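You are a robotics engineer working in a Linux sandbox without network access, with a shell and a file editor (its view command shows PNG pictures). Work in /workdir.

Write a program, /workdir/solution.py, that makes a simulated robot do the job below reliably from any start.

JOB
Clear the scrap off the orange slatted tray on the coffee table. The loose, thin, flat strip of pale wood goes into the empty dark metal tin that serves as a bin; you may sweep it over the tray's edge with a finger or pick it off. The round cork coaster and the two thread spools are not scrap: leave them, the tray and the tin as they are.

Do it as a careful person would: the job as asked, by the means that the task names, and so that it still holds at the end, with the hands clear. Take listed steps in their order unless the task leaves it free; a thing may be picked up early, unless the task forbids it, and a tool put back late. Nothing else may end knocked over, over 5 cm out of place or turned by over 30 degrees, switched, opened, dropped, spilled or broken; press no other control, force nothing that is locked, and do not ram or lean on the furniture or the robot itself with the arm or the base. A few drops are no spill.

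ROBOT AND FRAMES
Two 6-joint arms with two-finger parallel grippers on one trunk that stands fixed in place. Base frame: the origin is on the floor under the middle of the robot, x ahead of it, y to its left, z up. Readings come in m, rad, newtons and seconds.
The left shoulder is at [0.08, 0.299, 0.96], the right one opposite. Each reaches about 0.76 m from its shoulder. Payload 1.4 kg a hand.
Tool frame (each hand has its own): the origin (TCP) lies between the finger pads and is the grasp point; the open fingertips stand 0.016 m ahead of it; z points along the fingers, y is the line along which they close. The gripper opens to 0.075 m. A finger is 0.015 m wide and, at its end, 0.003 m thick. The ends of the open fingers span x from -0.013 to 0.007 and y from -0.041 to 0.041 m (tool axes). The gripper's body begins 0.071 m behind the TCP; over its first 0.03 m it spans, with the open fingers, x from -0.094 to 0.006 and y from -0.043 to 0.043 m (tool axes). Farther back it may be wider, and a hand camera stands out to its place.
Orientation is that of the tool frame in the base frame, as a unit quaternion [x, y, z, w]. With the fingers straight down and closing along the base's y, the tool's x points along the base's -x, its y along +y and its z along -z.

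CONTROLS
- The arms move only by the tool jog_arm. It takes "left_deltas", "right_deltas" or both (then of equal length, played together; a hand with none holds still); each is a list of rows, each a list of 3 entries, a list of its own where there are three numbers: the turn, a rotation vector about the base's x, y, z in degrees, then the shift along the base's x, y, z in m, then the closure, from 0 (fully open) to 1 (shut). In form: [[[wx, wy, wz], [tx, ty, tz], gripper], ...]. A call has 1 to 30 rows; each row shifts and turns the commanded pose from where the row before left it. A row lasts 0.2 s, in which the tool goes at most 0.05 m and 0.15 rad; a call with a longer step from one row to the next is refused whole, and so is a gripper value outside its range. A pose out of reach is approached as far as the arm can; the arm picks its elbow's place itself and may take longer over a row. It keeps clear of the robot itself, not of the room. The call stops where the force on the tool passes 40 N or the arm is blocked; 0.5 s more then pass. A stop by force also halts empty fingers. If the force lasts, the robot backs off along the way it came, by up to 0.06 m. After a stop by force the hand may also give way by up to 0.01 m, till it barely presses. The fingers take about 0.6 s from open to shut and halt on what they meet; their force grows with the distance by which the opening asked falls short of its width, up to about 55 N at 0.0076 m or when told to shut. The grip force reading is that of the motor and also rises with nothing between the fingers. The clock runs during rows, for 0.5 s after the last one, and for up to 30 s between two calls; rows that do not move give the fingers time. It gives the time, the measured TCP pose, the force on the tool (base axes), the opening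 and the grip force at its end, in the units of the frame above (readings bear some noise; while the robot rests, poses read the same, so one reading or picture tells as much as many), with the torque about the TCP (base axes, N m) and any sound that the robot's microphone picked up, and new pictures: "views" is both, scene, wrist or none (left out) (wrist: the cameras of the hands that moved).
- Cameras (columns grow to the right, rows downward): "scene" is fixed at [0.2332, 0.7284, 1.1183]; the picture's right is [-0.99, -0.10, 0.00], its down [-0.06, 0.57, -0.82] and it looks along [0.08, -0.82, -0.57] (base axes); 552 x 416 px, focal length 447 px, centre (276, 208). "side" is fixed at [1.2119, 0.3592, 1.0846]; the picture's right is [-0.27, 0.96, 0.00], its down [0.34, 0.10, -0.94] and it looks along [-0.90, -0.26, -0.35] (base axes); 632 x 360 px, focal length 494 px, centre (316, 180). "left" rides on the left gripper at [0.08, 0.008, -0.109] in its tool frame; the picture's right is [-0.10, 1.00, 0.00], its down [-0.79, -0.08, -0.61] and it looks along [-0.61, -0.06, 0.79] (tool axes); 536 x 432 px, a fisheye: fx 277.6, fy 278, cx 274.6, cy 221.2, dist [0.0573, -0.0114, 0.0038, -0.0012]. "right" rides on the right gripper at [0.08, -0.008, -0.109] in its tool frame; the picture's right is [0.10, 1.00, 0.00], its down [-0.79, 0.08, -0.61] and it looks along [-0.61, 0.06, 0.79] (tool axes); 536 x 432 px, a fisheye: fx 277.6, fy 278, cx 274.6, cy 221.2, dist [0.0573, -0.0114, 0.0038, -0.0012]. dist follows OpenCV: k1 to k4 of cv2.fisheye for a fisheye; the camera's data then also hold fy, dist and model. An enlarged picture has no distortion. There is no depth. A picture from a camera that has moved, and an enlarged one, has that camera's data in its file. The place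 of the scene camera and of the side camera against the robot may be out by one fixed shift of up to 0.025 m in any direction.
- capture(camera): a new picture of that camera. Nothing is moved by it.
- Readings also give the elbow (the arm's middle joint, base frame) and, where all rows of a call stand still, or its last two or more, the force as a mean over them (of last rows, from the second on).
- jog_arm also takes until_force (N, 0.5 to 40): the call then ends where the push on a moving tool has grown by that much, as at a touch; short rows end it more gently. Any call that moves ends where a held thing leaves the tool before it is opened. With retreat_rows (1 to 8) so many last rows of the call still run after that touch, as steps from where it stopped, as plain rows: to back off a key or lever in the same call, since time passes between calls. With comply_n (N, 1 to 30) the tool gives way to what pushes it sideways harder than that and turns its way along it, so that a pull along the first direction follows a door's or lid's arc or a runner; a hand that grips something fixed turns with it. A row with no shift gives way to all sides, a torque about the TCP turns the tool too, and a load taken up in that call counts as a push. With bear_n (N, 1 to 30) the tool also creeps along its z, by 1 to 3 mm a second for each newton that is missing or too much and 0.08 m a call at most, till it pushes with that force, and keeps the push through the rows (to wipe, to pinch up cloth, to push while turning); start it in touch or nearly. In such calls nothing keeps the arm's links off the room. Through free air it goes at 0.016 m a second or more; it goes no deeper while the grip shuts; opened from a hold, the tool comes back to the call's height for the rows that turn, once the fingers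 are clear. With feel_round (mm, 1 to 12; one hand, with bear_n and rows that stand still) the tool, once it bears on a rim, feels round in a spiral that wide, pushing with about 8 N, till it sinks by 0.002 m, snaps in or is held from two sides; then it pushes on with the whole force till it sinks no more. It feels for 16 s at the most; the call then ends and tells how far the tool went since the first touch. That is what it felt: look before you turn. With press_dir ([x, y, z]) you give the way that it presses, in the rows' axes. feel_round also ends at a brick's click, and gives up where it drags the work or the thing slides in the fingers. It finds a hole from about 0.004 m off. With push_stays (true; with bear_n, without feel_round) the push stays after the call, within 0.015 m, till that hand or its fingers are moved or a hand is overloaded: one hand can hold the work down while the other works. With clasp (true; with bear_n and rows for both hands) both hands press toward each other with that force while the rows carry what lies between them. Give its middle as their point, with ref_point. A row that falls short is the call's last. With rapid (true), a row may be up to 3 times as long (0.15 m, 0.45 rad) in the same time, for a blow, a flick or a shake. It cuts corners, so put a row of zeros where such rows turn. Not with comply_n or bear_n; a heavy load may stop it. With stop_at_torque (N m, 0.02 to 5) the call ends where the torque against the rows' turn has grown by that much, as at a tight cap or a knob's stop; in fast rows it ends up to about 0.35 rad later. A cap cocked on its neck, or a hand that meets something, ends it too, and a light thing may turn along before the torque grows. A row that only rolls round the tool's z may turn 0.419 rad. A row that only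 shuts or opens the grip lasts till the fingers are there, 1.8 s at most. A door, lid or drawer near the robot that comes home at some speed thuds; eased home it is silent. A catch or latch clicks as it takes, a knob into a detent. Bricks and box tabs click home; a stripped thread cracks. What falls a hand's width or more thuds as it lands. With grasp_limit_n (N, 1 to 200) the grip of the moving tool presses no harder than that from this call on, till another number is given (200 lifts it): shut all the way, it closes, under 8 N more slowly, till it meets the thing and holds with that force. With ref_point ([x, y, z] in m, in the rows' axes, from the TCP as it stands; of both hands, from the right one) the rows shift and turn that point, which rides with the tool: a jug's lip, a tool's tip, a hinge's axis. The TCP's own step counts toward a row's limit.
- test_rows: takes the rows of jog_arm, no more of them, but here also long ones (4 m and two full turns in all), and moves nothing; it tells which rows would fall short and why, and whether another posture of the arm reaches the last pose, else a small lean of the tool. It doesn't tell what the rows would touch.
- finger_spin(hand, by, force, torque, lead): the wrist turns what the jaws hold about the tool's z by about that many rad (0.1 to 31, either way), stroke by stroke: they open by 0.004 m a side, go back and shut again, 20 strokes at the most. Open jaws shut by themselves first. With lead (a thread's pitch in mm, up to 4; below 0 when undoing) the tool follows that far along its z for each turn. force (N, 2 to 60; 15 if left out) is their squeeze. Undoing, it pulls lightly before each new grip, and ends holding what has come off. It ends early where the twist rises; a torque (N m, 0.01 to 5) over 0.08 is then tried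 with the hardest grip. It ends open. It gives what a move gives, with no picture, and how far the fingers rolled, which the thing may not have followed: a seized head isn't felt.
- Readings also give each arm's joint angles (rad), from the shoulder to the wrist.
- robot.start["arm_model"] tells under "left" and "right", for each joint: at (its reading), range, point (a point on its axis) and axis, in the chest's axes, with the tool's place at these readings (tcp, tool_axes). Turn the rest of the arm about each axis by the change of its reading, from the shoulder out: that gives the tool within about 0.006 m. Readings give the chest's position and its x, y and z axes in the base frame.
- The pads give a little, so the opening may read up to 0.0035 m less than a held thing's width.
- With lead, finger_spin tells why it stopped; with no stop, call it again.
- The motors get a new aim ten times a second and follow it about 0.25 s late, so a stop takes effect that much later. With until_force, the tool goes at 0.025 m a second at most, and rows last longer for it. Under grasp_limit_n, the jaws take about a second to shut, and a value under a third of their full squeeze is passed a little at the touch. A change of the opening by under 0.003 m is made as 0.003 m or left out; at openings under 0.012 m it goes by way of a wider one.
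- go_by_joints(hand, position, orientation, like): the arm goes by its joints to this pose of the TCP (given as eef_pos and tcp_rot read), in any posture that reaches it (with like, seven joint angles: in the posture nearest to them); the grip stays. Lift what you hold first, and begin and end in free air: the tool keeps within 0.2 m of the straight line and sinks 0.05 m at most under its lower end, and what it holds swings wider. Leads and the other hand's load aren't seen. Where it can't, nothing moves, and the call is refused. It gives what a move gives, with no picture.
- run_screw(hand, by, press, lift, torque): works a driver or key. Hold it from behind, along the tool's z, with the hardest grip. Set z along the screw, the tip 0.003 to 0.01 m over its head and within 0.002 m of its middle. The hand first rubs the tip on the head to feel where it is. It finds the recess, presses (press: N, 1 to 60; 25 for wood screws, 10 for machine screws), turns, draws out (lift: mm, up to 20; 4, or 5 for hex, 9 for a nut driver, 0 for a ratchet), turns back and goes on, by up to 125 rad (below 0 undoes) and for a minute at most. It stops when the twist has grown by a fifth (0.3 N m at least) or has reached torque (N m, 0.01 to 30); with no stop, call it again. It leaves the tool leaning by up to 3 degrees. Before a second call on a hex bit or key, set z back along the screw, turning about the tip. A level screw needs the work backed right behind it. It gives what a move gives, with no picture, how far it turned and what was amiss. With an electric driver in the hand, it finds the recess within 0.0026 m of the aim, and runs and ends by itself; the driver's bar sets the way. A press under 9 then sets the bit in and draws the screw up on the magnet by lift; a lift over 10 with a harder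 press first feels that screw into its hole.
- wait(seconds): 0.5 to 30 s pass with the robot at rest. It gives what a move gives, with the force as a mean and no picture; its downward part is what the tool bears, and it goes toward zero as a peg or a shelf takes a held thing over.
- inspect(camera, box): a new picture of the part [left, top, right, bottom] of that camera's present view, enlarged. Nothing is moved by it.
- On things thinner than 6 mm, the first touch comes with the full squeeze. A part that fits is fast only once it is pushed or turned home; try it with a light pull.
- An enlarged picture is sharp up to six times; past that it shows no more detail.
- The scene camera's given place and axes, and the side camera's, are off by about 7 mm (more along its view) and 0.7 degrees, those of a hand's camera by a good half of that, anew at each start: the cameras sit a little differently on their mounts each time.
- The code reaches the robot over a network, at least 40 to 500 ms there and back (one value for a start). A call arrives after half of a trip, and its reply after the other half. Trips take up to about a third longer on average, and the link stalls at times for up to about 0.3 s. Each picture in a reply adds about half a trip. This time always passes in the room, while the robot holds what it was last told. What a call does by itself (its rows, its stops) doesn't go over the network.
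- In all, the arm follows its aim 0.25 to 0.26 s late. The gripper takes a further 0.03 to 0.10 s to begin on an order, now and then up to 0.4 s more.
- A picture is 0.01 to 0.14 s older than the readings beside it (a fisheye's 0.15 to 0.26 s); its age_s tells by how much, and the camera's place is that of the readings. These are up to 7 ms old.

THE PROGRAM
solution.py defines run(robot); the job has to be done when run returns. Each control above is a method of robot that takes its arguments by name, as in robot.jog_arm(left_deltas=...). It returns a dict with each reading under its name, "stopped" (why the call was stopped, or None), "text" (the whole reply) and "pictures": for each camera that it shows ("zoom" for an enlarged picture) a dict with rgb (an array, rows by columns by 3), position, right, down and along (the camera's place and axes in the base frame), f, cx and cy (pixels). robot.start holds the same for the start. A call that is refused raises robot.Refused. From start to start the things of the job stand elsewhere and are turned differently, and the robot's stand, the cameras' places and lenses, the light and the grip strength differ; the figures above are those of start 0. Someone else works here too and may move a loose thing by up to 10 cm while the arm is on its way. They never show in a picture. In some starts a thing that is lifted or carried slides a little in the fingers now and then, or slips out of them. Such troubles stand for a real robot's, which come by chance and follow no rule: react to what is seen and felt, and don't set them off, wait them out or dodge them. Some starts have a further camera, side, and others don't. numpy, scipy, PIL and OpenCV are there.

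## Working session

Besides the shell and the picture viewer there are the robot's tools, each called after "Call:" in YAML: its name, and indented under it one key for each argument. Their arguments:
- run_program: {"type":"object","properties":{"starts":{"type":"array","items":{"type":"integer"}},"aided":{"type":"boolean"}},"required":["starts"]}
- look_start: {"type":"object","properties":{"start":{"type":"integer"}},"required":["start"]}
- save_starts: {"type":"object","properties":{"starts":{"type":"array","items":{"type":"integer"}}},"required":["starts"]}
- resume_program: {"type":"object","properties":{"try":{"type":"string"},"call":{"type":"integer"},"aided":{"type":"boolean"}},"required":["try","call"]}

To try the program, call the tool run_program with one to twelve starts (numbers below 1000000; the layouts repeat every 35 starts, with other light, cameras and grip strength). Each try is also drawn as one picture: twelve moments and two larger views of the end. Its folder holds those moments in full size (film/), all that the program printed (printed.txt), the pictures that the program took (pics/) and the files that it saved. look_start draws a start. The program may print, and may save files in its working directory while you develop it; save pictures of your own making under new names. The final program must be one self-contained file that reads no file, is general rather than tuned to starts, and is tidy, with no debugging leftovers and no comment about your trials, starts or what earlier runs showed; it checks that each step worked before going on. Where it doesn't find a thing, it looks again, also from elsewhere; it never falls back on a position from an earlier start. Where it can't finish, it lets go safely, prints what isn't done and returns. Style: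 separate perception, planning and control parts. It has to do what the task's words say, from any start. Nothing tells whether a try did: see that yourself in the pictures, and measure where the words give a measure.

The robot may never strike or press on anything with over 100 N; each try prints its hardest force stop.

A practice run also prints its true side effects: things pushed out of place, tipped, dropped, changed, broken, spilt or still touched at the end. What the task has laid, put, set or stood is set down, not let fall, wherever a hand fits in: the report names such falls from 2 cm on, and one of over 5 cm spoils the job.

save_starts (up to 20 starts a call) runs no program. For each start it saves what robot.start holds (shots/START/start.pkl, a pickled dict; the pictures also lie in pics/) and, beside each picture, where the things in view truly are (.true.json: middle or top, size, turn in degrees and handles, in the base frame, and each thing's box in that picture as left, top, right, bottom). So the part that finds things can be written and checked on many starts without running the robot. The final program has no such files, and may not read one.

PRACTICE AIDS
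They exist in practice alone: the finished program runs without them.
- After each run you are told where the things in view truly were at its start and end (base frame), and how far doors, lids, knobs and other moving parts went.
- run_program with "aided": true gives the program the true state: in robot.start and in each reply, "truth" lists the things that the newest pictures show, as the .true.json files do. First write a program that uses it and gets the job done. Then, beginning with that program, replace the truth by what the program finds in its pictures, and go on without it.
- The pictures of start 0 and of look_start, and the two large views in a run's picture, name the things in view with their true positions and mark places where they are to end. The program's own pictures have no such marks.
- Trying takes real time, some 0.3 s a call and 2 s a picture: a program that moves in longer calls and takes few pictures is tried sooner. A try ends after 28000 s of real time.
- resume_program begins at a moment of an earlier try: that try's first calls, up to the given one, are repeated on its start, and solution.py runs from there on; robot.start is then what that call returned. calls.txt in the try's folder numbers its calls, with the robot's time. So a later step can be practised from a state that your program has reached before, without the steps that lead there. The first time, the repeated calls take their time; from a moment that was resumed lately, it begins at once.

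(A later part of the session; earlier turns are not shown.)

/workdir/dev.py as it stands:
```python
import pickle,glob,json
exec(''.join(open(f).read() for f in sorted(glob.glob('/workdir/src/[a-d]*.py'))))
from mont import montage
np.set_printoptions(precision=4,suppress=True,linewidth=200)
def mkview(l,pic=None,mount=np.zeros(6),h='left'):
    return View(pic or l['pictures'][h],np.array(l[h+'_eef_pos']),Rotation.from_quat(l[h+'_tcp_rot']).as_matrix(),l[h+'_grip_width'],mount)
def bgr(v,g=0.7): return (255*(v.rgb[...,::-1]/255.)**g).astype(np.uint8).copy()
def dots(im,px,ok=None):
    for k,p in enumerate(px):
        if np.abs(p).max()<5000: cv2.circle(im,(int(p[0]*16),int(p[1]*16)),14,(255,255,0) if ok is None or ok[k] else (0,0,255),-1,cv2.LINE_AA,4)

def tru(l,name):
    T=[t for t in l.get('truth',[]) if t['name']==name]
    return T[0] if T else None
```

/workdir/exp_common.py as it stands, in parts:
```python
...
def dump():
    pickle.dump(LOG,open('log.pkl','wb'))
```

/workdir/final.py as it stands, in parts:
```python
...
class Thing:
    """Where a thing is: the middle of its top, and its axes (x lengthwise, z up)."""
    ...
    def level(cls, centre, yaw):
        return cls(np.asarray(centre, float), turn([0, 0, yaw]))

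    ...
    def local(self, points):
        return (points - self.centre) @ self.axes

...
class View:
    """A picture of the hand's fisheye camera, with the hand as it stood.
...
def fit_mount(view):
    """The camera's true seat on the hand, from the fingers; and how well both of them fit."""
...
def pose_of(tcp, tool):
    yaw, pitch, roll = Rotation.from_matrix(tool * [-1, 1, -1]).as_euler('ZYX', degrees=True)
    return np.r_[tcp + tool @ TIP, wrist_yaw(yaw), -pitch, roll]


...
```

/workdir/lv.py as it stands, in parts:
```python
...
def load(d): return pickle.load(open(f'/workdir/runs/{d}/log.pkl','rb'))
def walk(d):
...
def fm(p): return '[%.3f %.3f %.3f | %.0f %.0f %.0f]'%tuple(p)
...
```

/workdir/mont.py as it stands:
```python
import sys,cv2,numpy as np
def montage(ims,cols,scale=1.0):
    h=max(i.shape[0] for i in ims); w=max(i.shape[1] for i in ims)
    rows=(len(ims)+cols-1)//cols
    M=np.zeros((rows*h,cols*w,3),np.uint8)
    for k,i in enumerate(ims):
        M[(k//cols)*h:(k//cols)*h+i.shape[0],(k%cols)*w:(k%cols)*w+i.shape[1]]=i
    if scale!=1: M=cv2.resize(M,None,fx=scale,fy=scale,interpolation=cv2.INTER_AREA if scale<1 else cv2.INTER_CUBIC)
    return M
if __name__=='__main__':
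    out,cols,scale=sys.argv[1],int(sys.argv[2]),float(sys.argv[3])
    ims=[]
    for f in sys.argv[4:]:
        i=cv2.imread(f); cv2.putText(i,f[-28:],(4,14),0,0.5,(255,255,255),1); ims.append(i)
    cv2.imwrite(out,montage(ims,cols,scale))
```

```bash
cd /workdir && ls runs runs/006* && python lv.py 006_start3 | tail -60
```

```text
runs:
003_start0
004_start1
004_start10
004_start14
004_start15
004_start17
004_start2
004_start3
004_start33
004_start4
004_start5
004_start6
004_start8
005_start4
006_start0
006_start16
006_start2
006_start3
007_start3

runs/006_start0:
calls.txt
film
film.png
log.pkl
pics
printed.txt
solution.py

runs/006_start16:
calls.txt
film
film.png
log.pkl
pics
printed.txt
solution.py

runs/006_start2:
calls.txt
film
film.png
log.pkl
pics
printed.txt
solution.py

runs/006_start3:
calls.txt
film
film.png
log.pkl
pics
printed.txt
solution.py
85     find_tin [0.212 0.097 0.545] 3.2
86     find_tray None
87 jog 3 [-5.8 -1.8 -8.6] -> [0.178 0.097 0.588 | 2 3 1] w 0.0175 F [1.8, -0.6, 1.1] 
88 jog 3 [-5.4 -2.  -8.5] -> [0.178 0.097 0.588 | 2 3 1] w 0.0175 F [1.3, -1.1, 0.7] 
89 jog 3 [-5.4 -2.  -8.5] -> [0.178 0.097 0.588 | 2 3 1] w 0.0175 F [1.2, -0.2, 0.8] 
90 jog 5 [ -5.4  -2.  -22. ] -> [0.177 0.098 0.587 | 2 3 1] w 0.0175 F [-0.1, 0.6, 2.6] 
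91     placing {'place': array([-0.038, -0.   , -0.066]), 'angles': array([ 0.486,  1.606, -0.176])}
92     route [0.176 0.097 0.585 | 3 2 0] [0.175 0.096 0.582 | 3 2 0] [0.175 0.095 0.580 | 4 2 -0]
93 jog 5 [-1.5 -2.7 -7.7] -> [0.176 0.094 0.580 | 3 2 -0] w 0.0175 F [-0.25, -0.02, 3.15] 
95     find_tin [0.219 0.1   0.538] 2.9
96     find_tray None
97 jog 3 [ 5.5  4.4 -7.4] -> [0.179 0.099 0.572 | 3 1 0] w 0.0175 F [-1.14, 0.26, 2.35] 
98 jog 5 [  2.5  -0.4 -22. ] -> [0.183 0.099 0.551 | 4 2 -0] w 0.0175 F [-1.1, -0.92, 2.84] 
100     find_tin [0.191 0.099 0.539] 3.4
101     find_tray None
102 jog 5 [ 0.   0.  32.7] -> [0.184 0.101 0.579 | 4 1 0] w 0.0175 F [-0.31, -1.05, -4.18] 
103     placing {'place': array([-0.025,  0.001, -0.066]), 'angles': array([0.258, 0.292, 0.493])}
104     route [0.214 0.100 0.586 | 4 1 1] [0.238 0.100 0.591 | 4 -5 4] [0.166 0.098 0.574 | 4 0 0]
105 jog 10 [-17.4  -2.8  -4.5] -> [0.169 0.095 0.581 | 3 -0 -0] w 0.0175 F [1.02, -0.13, 2.14] 
107     find_tin [0.198 0.1   0.536] 3.2
108     find_tray None
109 jog 3 [ 4.5  4.6 -8.7] -> [0.171 0.101 0.570 | 4 0 1] w 0.0175 F [-1.57, 0.02, 2.99] 
110 jog 5 [  2.3  -1.  -22. ] -> [0.173 0.100 0.548 | 4 0 1] w 0.0175 F [-0.68, 0.04, 3.17] 
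112     find_tin None
113 jog 5 [ 0.   0.  32.8] -> [0.172 0.103 0.576 | 4 0 1] w 0.0175 F [-0.16, -0.98, -4.65] 
114     route [0.266 0.113 0.595 | -16 -6 -4] [0.349 0.142 0.751 | -58 -5 4] [0.380 0.180 0.900 | -90 0 0]
115 jog 29 [208.5  77.2 323.7] -> [0.380 0.178 0.897 | -90 -0 -1] w 0.0175 F [-0.4, -0.7, -2.76] 
117     find_tin [0.206 0.098 0.547] 4.2
118     placing {'place': array([-0.037,  0.001, -0.066]), 'angles': array([-0.028,  0.615,  0.343])}
119     route [0.346 0.146 0.775 | -62 3 -5] [0.334 0.124 0.610 | -31 -2 5] [0.169 0.096 0.582 | 4 1 0]
120 jog 29 [-211.3  -82.4 -315.6] -> [0.174 0.098 0.588 | 4 1 1] w 0.0175 F [0.26, 0.61, 1.85] 
122     find_tin [0.218 0.101 0.535] 3.2
123     find_tray None
124     placing {'place': array([-0.043,  0.001, -0.066]), 'angles': array([-0.539,  0.736,  0.593])}
125     route [0.180 0.101 0.584 | 4 -4 1] [0.183 0.110 0.579 | 2 -5 3] [0.175 0.100 0.570 | 3 1 1]
126 jog 7 [  0.3   2.3 -17.5] -> [0.173 0.093 0.572 | 3 1 0] w 0.0175 F [1.11, -0.08, 2.41] 
128     find_tin [0.218 0.101 0.536] 3.1
129     find_tray None
130 jog 3 [ 2.4  6.7 -0.9] -> [0.175 0.099 0.571 | 3 1 0] w 0.0175 F [-0.61, -1.1, 1.2] 
131 jog 5 [  0.5   0.6 -22. ] -> [0.175 0.103 0.548 | 3 0 1] w 0.0175 F [-0.81, -0.36, 3.01] 
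133     find_tin None
134 jog 5 [ 0.   0.  33.1] -> [0.172 0.106 0.578 | 3 0 1] w 0.0175 F [0.36, -0.74, -4.66] 
135     route [0.262 0.118 0.593 | -14 -5 -3] [0.338 0.145 0.752 | -54 -11 0] [0.380 0.180 0.900 | -90 0 0]
136 jog 28 [208.   74.6 322.5] -> [0.377 0.181 0.896 | -90 -0 -1] w 0.0175 F [-1.19, -0.23, -2.9] 
138     find_tin [0.214 0.1   0.554] 3.7
139     placing {'place': array([-0.039,  0.   , -0.066]), 'angles': array([ 0.207,  1.38 , -0.039])}
140     route [0.358 0.148 0.733 | -55 -2 3] [0.333 0.130 0.606 | -34 0 2] [0.174 0.098 0.589 | 4 1 -0]
141 jog 27 [-203.3  -82.7 -306.9] -> [0.178 0.097 0.596 | 4 2 1] w 0.0175 F [0.7, 0.74, -0.23] 
143     find_tin [0.218 0.098 0.544] 3.3
144     find_tray None
145 jog 4 [  0.9  -1.1 -16.2] -> [0.180 0.096 0.582 | 4 2 -0] w 0.0175 F [-1.42, 0.27, 2.54] 
146 jog 5 [ -1.5  -0.2 -22. ] -> [0.179 0.093 0.558 | 3 1 -0] w 0.0175 F [-1.12, 0.44, 2.8] 
148     find_tin [0.219 0.101 0.537] 3.4
149     find_tray None
150 jog 5 [  0.3   5.4 -22. ] -> [0.180 0.099 0.536 | 3 1 -0] w 0.0175 F [-0.98, -0.57, 2.92] 
152     find_tin None
153 jog 6 [ 0.   0.  46.2] -> [0.178 0.103 0.579 | 3 1 0] w 0.0175 F [-0.14, -0.84, -4.67] 
154     route [0.265 0.116 0.599 | -23 -3 -4] [0.343 0.153 0.746 | -61 1 2] [0.380 0.180 0.900 | -90 0 0]
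155 jog 28 [202.1  77.2 321. ] -> [0.380 0.178 0.897 | -90 -1 -1] w 0.0175 F [-1.54, -0.11, -2.11] 
157     find_tin [0.213 0.1   0.551] 3.5
```

View /workdir/v/a.png

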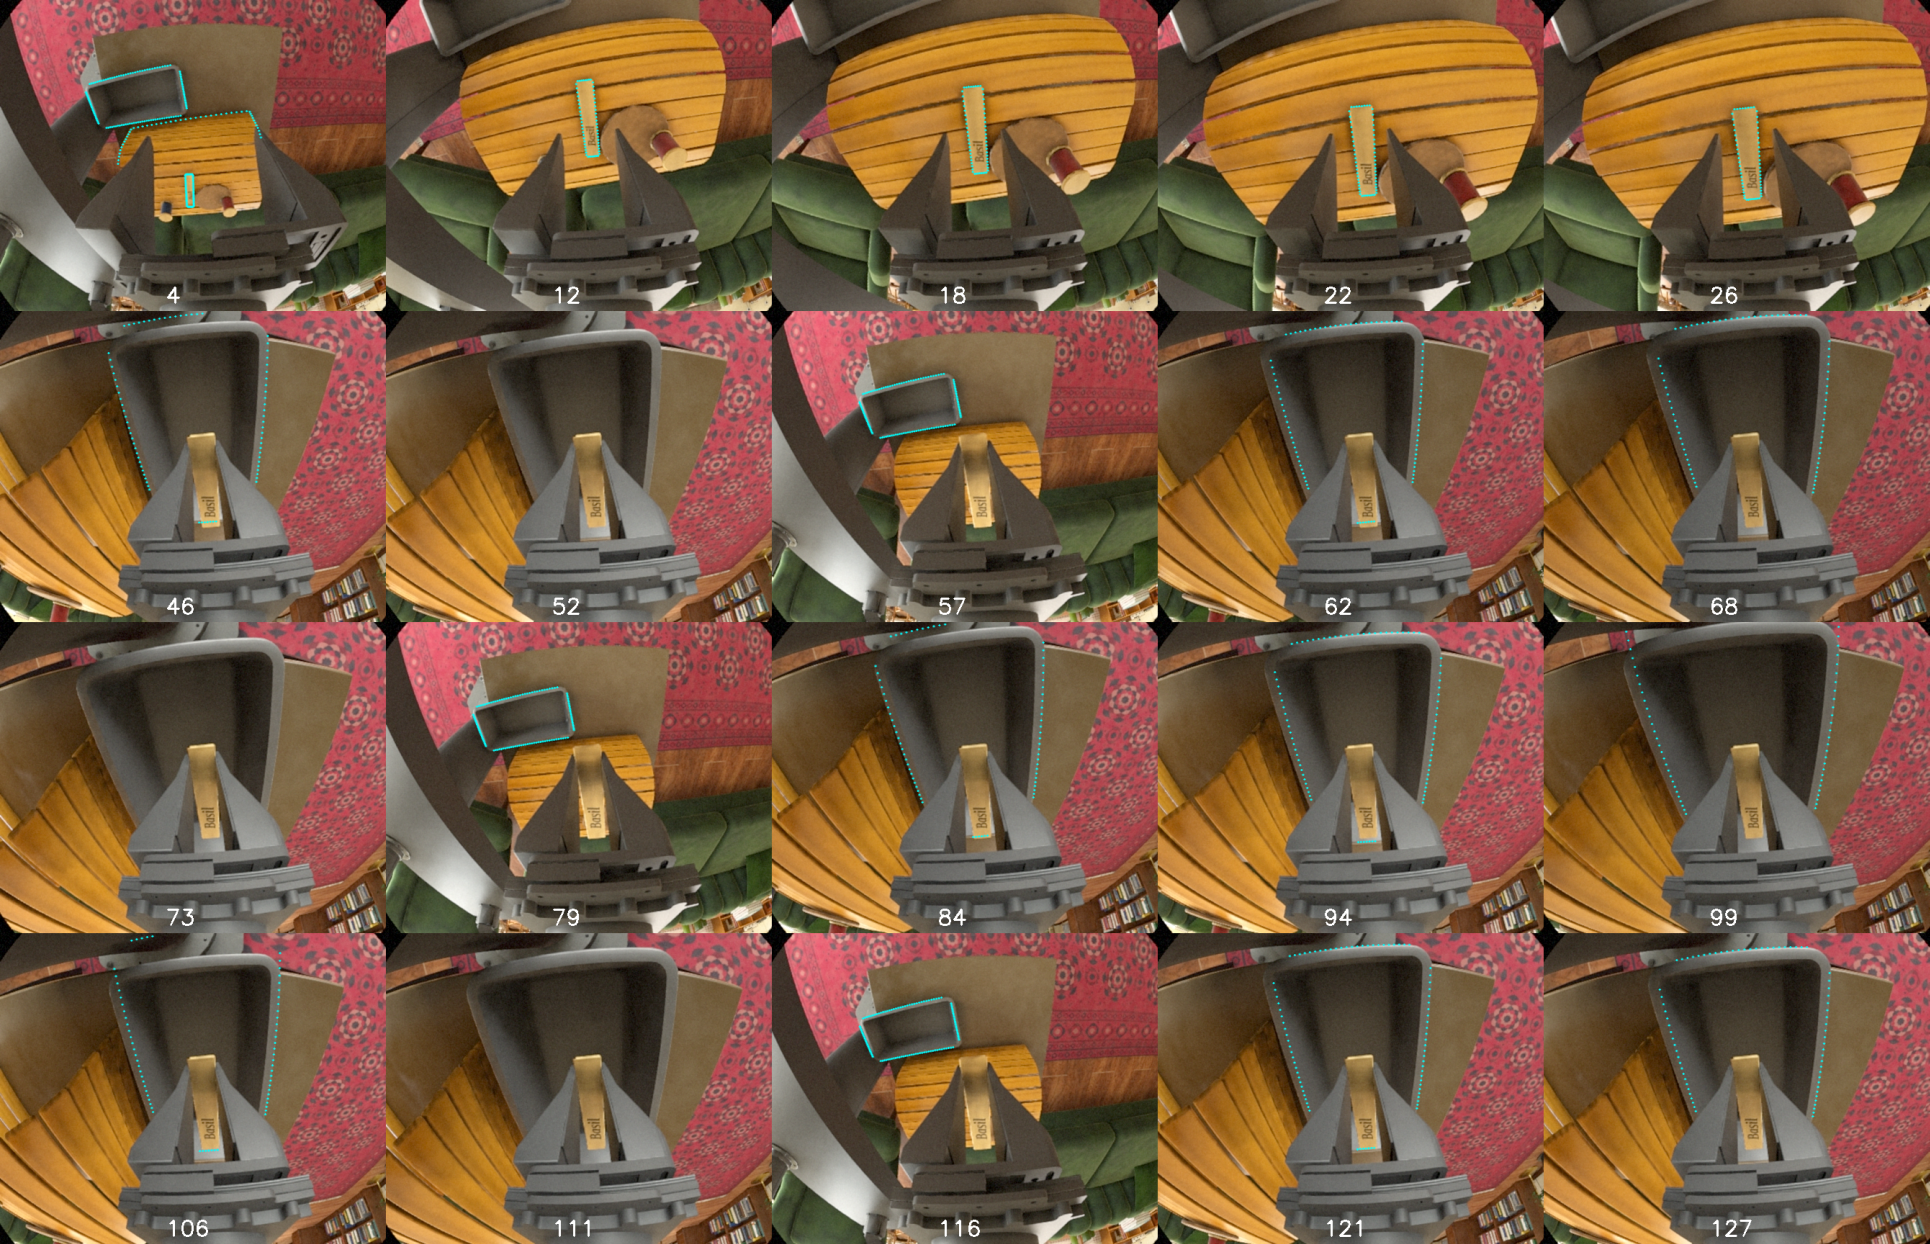

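```bash
cd /workdir && cat > tinset.py <<'EOF'
from lv import *
import os
def truth_tin(T):
    t=[x for x in T if 'tin' in x['name']]
    return t[0] if t else None
def closeviews():
    out=[]
    for d in sorted(os.listdir('runs')):
        if not os.path.exists(f'runs/{d}/log.pkl'): continue
        if d.startswith('004'):
            L=load(d); print(d,type(L), [x[0] if isinstance(x,tuple) else x.get('tag') for x in L][:40] if isinstance(L,list) else list(L)[:40]); break
    return out
if __name__=='__main__':
    closeviews()
    for i,n,x,v in walk('006_start0'):
        if n=='capture': print(i,v.truth); break
EOF
python tinset.py; cat t7.py | head -50
```

```text
004_start1 <class 'list'> ['start', 'park', 'surveyA', 'surveyB', 'hi', 'mid', 'zoommid', 'low', 'zoomlow', 'lift', 'overtin', 'overtin2', 'overtin3', 'up']
4 [{'name': 'plant label', 'centre': [0.388, -0.057, 0.675], 'size': [0.11, 0.018, 0.003], 'yaw': 86.0, 'tilt': 2, 'foot_top_z': [0.672, 0.679]}, {'name': 'loaf tin', 'centre': [0.289, 0.2, 0.515], 'size': [0.25, 0.13, 0.07], 'yaw': -70.0, 'tilt': 0, 'foot_top_z': [0.48, 0.55]}, {'name': 'thread spool', 'centre': [0.482, -0.1, 0.703], 'size': [0.034, 0.034, 0.048], 'yaw': 90.0, 'tilt': 3, 'foot_top_z': [0.677, 0.728]}, {'name': 'cork coaster', 'centre': [0.445, -0.092, 0.677], 'size': [0.096, 0.096, 0.006], 'yaw': 90.0, 'tilt': 3, 'foot_top_z': [0.671, 0.684]}, {'name': 'thread spool', 'centre': [0.32, -0.11, 0.696], 'size': [0.034, 0.034, 0.048], 'yaw': 90.0, 'tilt': 0, 'foot_top_z': [0.672, 0.72]}, {'name': 'slatted sofa arm tray', 'centre': [0.4, -0.09, 0.577], 'size': [0.36, 0.269, 0.194], 'yaw': -180.0, 'tilt': 0, 'foot_top_z': [0.48, 0.674]}]
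from dev import *
import time,sys
S=[int(a) for a in sys.argv[1].split(",")]
ims=[]
for s in S:
    L=dict(pickle.load(open(f'runs/004_start{s}/log.pkl','rb')))
    T=tru(L['start'],'plant label'); tr=np.array(T['centre'])+[.012,-.033,0]
    mount,q=fit_mount(mkview(L['mid']))
    for tag in sys.argv[2:]:
        l=L[tag.replace('zoom','')]; v=mkview(l,L[tag]['pictures']['zoom'] if 'zoom' in tag else None,mount); t0=time.time()
        c=propose(v,STRIP,[tr+[0,0,dz] for dz in(-.02,0,.02)],.2,4,range(0,180,5)); t1=time.time()
        im=bgr(v); out=[]
        for sc,g in c:
            th,seen,on=refine(v,STRIP,g,[.01,.01,.015,3,3,4],(6,3,2))
            col=np.median(v.sample(v.rgb,v.project(th.world(STRIP.points*[.8,.4,0]))),0)
            out.append((on.sum(),sc,th,seen,on,col))
        print(s,tag,[(int(o[0]),int(o[3].sum()),round(float(o[1]),2),(o[5][1:]/o[5][0]).round(2).tolist()) for o in out],'%.1f'%(t1-t0))
        _,_,th,seen,on,col=max(out,key=lambda o:2*o[0]-o[3].sum())
        print('    err',((th.centre-T['centre']-[0,0,.0015])*1e3).round(1),round(wrap(th.yaw-T['yaw'],180),1),'tilt',np.degrees(th.axes[:2,2]).round(1),col)
        dots(im,v.project(th.world(STRIP.points))[seen],on[seen]); ims.append(im)
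cv2.imwrite('v/a.png',montage(ims,5,0.7))
```

```bash
cd /workdir && cat > tinset.py <<'EOF'
from lv import *
import os
def T2(t): return Thing.level(np.array(t['centre'])+[0,0,.035],t['yaw'])
def tinviews():
    "list of (label, view, truth Thing, hand pose)"
    out=[]
    for d in sorted(os.listdir('runs')):
        if not os.path.exists(f'runs/{d}/log.pkl'): continue
        if d.startswith('004'):
            L=dict(load(d))
            if 'mid' not in L: continue
            mount,q=fit_mount(mkview(L['mid']))
            for tag in('surveyA','overtin','overtin2','overtin3'):
                if tag not in L or 'left' not in L[tag].get('pictures',{}): continue
                t=tru(L[tag],'loaf tin')
                if t: out.append((d[9:]+tag[-3:],mkview(L[tag],None,mount if tag!='surveyA' else np.zeros(6)),T2(t)))
        elif d[:3] not in('003','005','007'):
            for i,n,x,v in walk(d):
                if n=='find_tin':
                    t=[t for t in v.truth if t['name']=='loaf tin']
                    if t: out.append((d[:3]+'_'+d[9:]+':%d'%i,v,T2(t[0])))
    return out
if __name__=='__main__':
    V=tinviews()
    pickle.dump([(l,v.picture,v.tcp,v.tool,v.opening,v.mount,t.centre,t.yaw) for l,v,t in V],open('tinset.pkl','wb'))
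    for l,v,t in V: print(l,t.local(v.position).round(3),fm(pose_of(v.tcp,v.tool)))
EOF
python tinset.py | awk 'NR%1==0' | head -150
```

```text
1eyA [ 0.114 -0.03   0.477] [0.379 0.180 0.900 | -89 -0 -1]
1tin [ 0.115 -0.004  0.328] [0.362 0.174 0.750 | -86 0 0]
1in2 [ 0.118 -0.008  0.229] [0.367 0.177 0.652 | -86 1 1]
1in3 [ 0.121 -0.007  0.163] [0.363 0.180 0.584 | -86 -0 -0]
10eyA [ 0.143 -0.191  0.476] [0.382 0.179 0.900 | -89 -0 -0]
10tin [ 0.114 -0.004  0.328] [0.496 0.063 0.759 | -1 1 0]
10in2 [ 0.113 -0.009  0.23 ] [0.493 0.069 0.659 | -0 -1 1]
10in3 [ 0.11  -0.008  0.216] [0.500 0.066 0.647 | 0 1 -0]
14eyA [0.171 0.108 0.477] [0.382 0.180 0.901 | -89 -0 -0]
14tin [-0.115  0.005  0.323] [0.208 0.113 0.754 | 9 0 1]
14in2 [-0.115  0.004  0.311] [0.210 0.111 0.742 | 10 1 0]
14in3 [-0.115  0.004  0.311] [0.210 0.111 0.742 | 10 1 0]
15eyA [-0.119 -0.102  0.478] [0.382 0.180 0.901 | -90 0 0]
15tin [0.114 0.005 0.328] [0.230 0.167 0.752 | -7 0 1]
15in2 [0.113 0.005 0.316] [0.233 0.165 0.742 | -7 1 1]
15in3 [0.113 0.005 0.316] [0.233 0.165 0.742 | -7 1 1]
17eyA [-0.095  0.069  0.478] [0.382 0.180 0.902 | -89 -0 -0]
17tin [-0.121  0.009  0.328] [0.449 0.191 0.747 | 1 -1 1]
17in2 [-0.118  0.008  0.231] [0.456 0.190 0.652 | 2 1 -0]
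17in3 [-0.067  0.038  0.166] [0.454 0.193 0.585 | 2 0 -0]
2eyA [ 0.015 -0.209  0.476] [0.379 0.177 0.900 | -90 0 -0]
2tin [ 0.12  -0.019  0.318] [0.453 0.065 0.744 | 25 -1 0]
2in2 [ 0.114 -0.009  0.228] [0.466 0.059 0.655 | 26 0 -1]
2in3 [0.074 0.036 0.157] [0.462 0.060 0.584 | 26 0 -0]
3eyA [0.178 0.154 0.478] [0.382 0.179 0.901 | -90 -0 -0]
3tin [-0.11  -0.     0.322] [0.188 0.090 0.752 | 2 0 1]
3in2 [-0.109 -0.002  0.313] [0.190 0.087 0.743 | 2 1 0]
3in3 [-0.109 -0.002  0.313] [0.190 0.087 0.743 | 2 1 0]
33eyA [-0.035  0.086  0.478] [0.381 0.180 0.902 | -90 -0 -0]
33tin [-0.12   0.001  0.33 ] [0.396 0.170 0.750 | 4 -0 1]
33in2 [-0.119  0.008  0.227] [0.399 0.176 0.650 | 5 1 -0]
33in3 [-0.116  0.006  0.164] [0.400 0.175 0.586 | 5 0 -0]
4eyA [-0.056  0.096  0.477] [0.381 0.179 0.901 | -90 -0 -0]
4tin [-0.109 -0.     0.312] [0.323 0.181 0.743 | -53 -0 -0]
4in2 [-0.107  0.005  0.217] [0.329 0.182 0.649 | -52 0 0]
4in3 [-0.109  0.004  0.151] [0.328 0.183 0.583 | -52 0 0]
5eyA [-0.141  0.051  0.477] [0.382 0.179 0.901 | -90 -0 0]
5tin [-0.111  0.006  0.324] [0.303 0.175 0.753 | -112 0 0]
5in2 [-0.116  0.005  0.218] [0.305 0.180 0.647 | -112 0 1]
5in3 [-0.115  0.006  0.155] [0.304 0.179 0.584 | -112 0 0]
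6eyA [-0.03  -0.146  0.477] [0.383 0.179 0.901 | -90 -0 -0]
6tin [ 0.108 -0.004  0.32 ] [0.263 0.163 0.751 | -30 -0 0]
6in2 [ 0.111 -0.005  0.216] [0.264 0.165 0.648 | -30 1 0]
6in3 [ 0.11  -0.006  0.154] [0.263 0.165 0.585 | -30 0 0]
8eyA [-0.049  0.135  0.478] [0.383 0.179 0.901 | -89 -0 -0]
8tin [-0.118  0.001  0.321] [0.426 0.124 0.748 | 8 -0 1]
8in2 [-0.121  0.006  0.224] [0.424 0.128 0.652 | 8 1 0]
8in3 [-0.117  0.005  0.157] [0.428 0.126 0.585 | 8 1 -0]
006_0:5 [-0.022  0.113  0.471] [0.377 0.181 0.894 | -90 -0 -1]
006_0:45 [-0.132  0.03   0.154] [0.297 0.254 0.587 | -72 2 1]
006_0:51 [-0.131  0.012  0.144] [0.279 0.246 0.578 | -72 2 0]
006_0:55 [-0.13   0.006  0.123] [0.273 0.244 0.557 | -72 2 0]
006_0:59 [-0.127  0.006  0.101] [0.274 0.241 0.535 | -72 2 0]
006_0:63 [-0.127  0.003  0.079] [0.273 0.240 0.513 | -72 2 0]
006_0:67 [-0.126  0.002  0.06 ] [0.272 0.239 0.494 | -72 2 1]
006_0:82 [-0.023  0.106  0.471] [0.381 0.181 0.903 | -90 0 0]
006_16:5 [-0.204  0.138  0.475] [0.379 0.179 0.898 | -90 -0 -1]
006_16:48 [-0.206  0.143  0.479] [0.378 0.181 0.901 | -90 0 -1]
006_16:89 [-0.164  0.007  0.141] [0.497 0.080 0.595 | -12 18 -4]
006_16:95 [-0.166 -0.014  0.13 ] [0.494 0.071 0.589 | -5 20 -6]
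006_16:101 [-0.167 -0.021  0.111] [0.493 0.064 0.571 | -5 20 -6]
006_16:105 [-0.166 -0.019  0.091] [0.494 0.064 0.550 | -5 20 -6]
006_16:109 [-0.171 -0.019  0.07 ] [0.488 0.068 0.528 | -5 20 -6]
006_16:116 [-0.205  0.142  0.479] [0.378 0.180 0.901 | -90 -0 -1]
006_16:121 [-0.168 -0.007  0.141] [0.494 0.078 0.598 | -6 19 -5]
006_16:127 [-0.169 -0.004  0.147] [0.484 0.068 0.597 | -16 16 -3]
006_16:131 [-0.173 -0.002  0.128] [0.477 0.069 0.575 | -17 15 -2]
006_16:135 [-0.176 -0.001  0.106] [0.475 0.071 0.553 | -17 15 -2]
006_16:139 [-0.18  -0.002  0.082] [0.472 0.071 0.531 | -17 15 -3]
006_16:143 [-0.185 -0.002  0.061] [0.466 0.073 0.509 | -17 15 -3]
006_16:149 [-0.197  0.142  0.48 ] [0.386 0.175 0.903 | -90 1 -1]
006_16:155 [-0.167  0.018  0.144] [0.495 0.088 0.595 | -22 17 3]
006_16:161 [-0.165 -0.018  0.129] [0.495 0.067 0.588 | -5 20 -5]
006_16:165 [-0.172 -0.019  0.11 ] [0.487 0.069 0.568 | -5 19 -5]
006_16:169 [-0.167 -0.019  0.087] [0.493 0.066 0.547 | -5 20 -6]
006_16:173 [-0.174 -0.018  0.066] [0.486 0.069 0.525 | -5 20 -6]
006_16:179 [-0.2    0.145  0.481] [0.384 0.179 0.903 | -89 1 -1]
006_16:184 [-0.163  0.021  0.155] [0.499 0.089 0.607 | -23 17 3]
006_16:190 [-0.172 -0.015  0.129] [0.488 0.064 0.589 | -8 20 -6]
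006_16:197 [-0.172 -0.015  0.119] [0.489 0.061 0.582 | -8 22 -7]
006_16:201 [-0.181 -0.014  0.101] [0.479 0.066 0.561 | -9 20 -6]
006_16:205 [-0.185 -0.013  0.079] [0.475 0.069 0.538 | -9 20 -6]
006_16:211 [-0.2    0.144  0.479] [0.385 0.178 0.902 | -89 1 -1]
006_16:217 [-0.164  0.018  0.146] [0.497 0.087 0.598 | -21 17 3]
006_16:223 [-0.166 -0.018  0.13 ] [0.493 0.066 0.588 | -5 20 -5]
006_16:227 [-0.173 -0.019  0.107] [0.486 0.068 0.565 | -5 20 -6]
006_16:231 [-0.167 -0.02   0.084] [0.493 0.064 0.544 | -5 20 -6]
006_16:235 [-0.169 -0.02   0.063] [0.490 0.067 0.522 | -5 20 -5]
006_16:241 [-0.199  0.143  0.483] [0.387 0.176 0.905 | -89 1 -0]
006_2:5 [ 0.015 -0.21   0.474] [0.380 0.178 0.897 | -90 -0 -0]
006_2:54 [0.161 0.016 0.157] [0.452 0.044 0.606 | 38 13 -3]
006_2:59 [0.169 0.013 0.125] [0.443 0.044 0.574 | 37 13 -2]
006_2:63 [0.168 0.015 0.102] [0.445 0.042 0.551 | 37 13 -3]
006_2:67 [0.172 0.01  0.081] [0.440 0.044 0.529 | 37 13 -2]
006_2:71 [0.175 0.011 0.06 ] [0.438 0.042 0.508 | 37 13 -3]
006_2:78 [ 0.012 -0.21   0.476] [0.381 0.176 0.903 | -89 0 -1]
006_2:84 [0.156 0.012 0.16 ] [0.455 0.050 0.609 | 37 14 -3]
006_2:89 [0.169 0.015 0.127] [0.445 0.041 0.576 | 37 13 -2]
006_2:93 [0.169 0.013 0.105] [0.445 0.043 0.554 | 37 14 -3]
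006_2:97 [0.171 0.011 0.083] [0.441 0.044 0.532 | 37 13 -2]
006_2:101 [0.173 0.012 0.061] [0.439 0.043 0.510 | 37 13 -3]
006_2:105 [0.178 0.014 0.047] [0.436 0.040 0.497 | 38 14 -3]
006_2:112 [ 0.012 -0.206  0.475] [0.380 0.174 0.901 | -89 -0 -2]
006_2:118 [0.157 0.013 0.159] [0.455 0.049 0.608 | 37 14 -2]
006_2:123 [0.169 0.015 0.126] [0.446 0.042 0.576 | 37 14 -3]
006_2:127 [0.171 0.014 0.105] [0.444 0.042 0.555 | 37 14 -3]
006_2:131 [0.172 0.013 0.083] [0.442 0.042 0.533 | 37 14 -3]
006_2:135 [0.175 0.012 0.061] [0.438 0.042 0.511 | 37 14 -2]
006_2:142 [ 0.013 -0.208  0.477] [0.380 0.175 0.903 | -89 0 -1]
006_2:148 [ 0.152 -0.001  0.153] [0.462 0.053 0.606 | 31 15 -3]
006_2:154 [0.165 0.015 0.139] [0.456 0.040 0.593 | 34 16 -4]
006_2:158 [0.168 0.012 0.118] [0.451 0.042 0.572 | 35 16 -4]
006_2:162 [0.169 0.009 0.096] [0.449 0.043 0.550 | 35 16 -4]
006_2:166 [0.171 0.007 0.074] [0.447 0.044 0.528 | 35 16 -4]
006_2:170 [0.175 0.007 0.051] [0.443 0.043 0.506 | 35 16 -4]
006_2:174 [0.181 0.013 0.04 ] [0.440 0.035 0.495 | 36 16 -4]
006_2:181 [ 0.01  -0.208  0.475] [0.382 0.175 0.901 | -89 0 -1]
006_2:187 [0.151 0.001 0.151] [0.464 0.052 0.605 | 31 16 -3]
006_2:192 [0.151 0.007 0.118] [0.467 0.046 0.572 | 31 16 -3]
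006_2:196 [0.16  0.005 0.096] [0.458 0.044 0.550 | 31 16 -4]
006_2:200 [0.164 0.001 0.075] [0.452 0.047 0.528 | 31 16 -3]
006_2:204 [0.169 0.003 0.052] [0.449 0.043 0.506 | 31 16 -3]
006_2:211 [ 0.007 -0.207  0.477] [0.385 0.176 0.903 | -89 0 -1]
006_2:216 [ 0.153 -0.006  0.154] [0.461 0.049 0.606 | 24 15 -1]
006_2:222 [0.168 0.019 0.137] [0.451 0.040 0.590 | 38 15 -4]
006_2:227 [0.171 0.013 0.108] [0.445 0.044 0.561 | 38 16 -4]
006_2:231 [0.175 0.011 0.086] [0.441 0.045 0.539 | 38 16 -4]
006_2:238 [ 0.011 -0.212  0.475] [0.380 0.179 0.902 | -89 0 -1]
006_3:5 [0.177 0.155 0.473] [0.381 0.180 0.896 | -90 -0 -0]
006_3:47 [-0.124  0.011  0.164] [0.175 0.101 0.597 | 4 2 -0]
006_3:53 [-0.126  0.009  0.148] [0.169 0.098 0.578 | 2 0 1]
006_3:58 [0.172 0.147 0.467] [0.380 0.176 0.897 | -90 -0 -1]
006_3:63 [-0.124  0.008  0.161] [0.175 0.101 0.593 | 4 2 1]
006_3:69 [-0.118  0.005  0.143] [0.179 0.093 0.574 | 3 1 -0]
006_3:74 [-0.124  0.012  0.119] [0.171 0.103 0.549 | 3 0 1]
006_3:80 [0.169 0.149 0.467] [0.379 0.179 0.897 | -90 -0 -0]
006_3:85 [-0.122  0.007  0.155] [0.178 0.097 0.588 | 2 3 1]
006_3:95 [-0.124  0.005  0.148] [0.176 0.094 0.580 | 3 2 -0]
006_3:100 [-0.116  0.008  0.119] [0.183 0.099 0.551 | 4 2 -0]
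006_3:107 [-0.126  0.005  0.151] [0.169 0.095 0.581 | 3 -0 -0]
006_3:112 [-0.122  0.008  0.118] [0.173 0.100 0.548 | 4 0 1]
006_3:117 [0.172 0.148 0.468] [0.380 0.178 0.897 | -90 -0 -1]
006_3:122 [-0.123  0.004  0.156] [0.174 0.098 0.588 | 4 1 1]
006_3:128 [-0.124  0.003  0.141] [0.173 0.093 0.572 | 3 1 0]
006_3:133 [-0.121  0.012  0.118] [0.175 0.103 0.548 | 3 0 1]
006_3:138 [0.169 0.151 0.466] [0.377 0.181 0.896 | -90 -0 -1]
006_3:143 [-0.121  0.004  0.163] [0.178 0.097 0.596 | 4 2 1]
006_3:148 [-0.118  0.003  0.127] [0.179 0.093 0.558 | 3 1 -0]
006_3:152 [-0.117  0.009  0.104] [0.180 0.099 0.536 | 3 1 -0]
006_3:157 [0.171 0.147 0.467] [0.380 0.178 0.897 | -90 -1 -1]
```

```bash
cd /workdir && cat > ts.py <<'EOF'
from dev import *
def tinset():
    return [(l,View(p,tcp,tool,o,m),Thing.level(c,y)) for l,p,tcp,tool,o,m,c,y in pickle.load(open('/workdir/tinset.pkl','rb'))]
if __name__=='__main__':
    import sys
    want=sys.argv[1].split(',')
    ims=[]
    for l,v,t in tinset():
        if l in want:
            im=bgr(v,.6); cv2.putText(im,l,(200,420),0,.8,(255,255,255),2); ims.append(im)
    cv2.imwrite('v/a.png',montage(ims,4,.9))
EOF
python ts.py 1in3,17in3,2in3,33in3,4in3,6in3,006_0:51,006_0:59,006_16:95,006_16:109,006_2:59,006_2:67
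```

```text
(no output)
```

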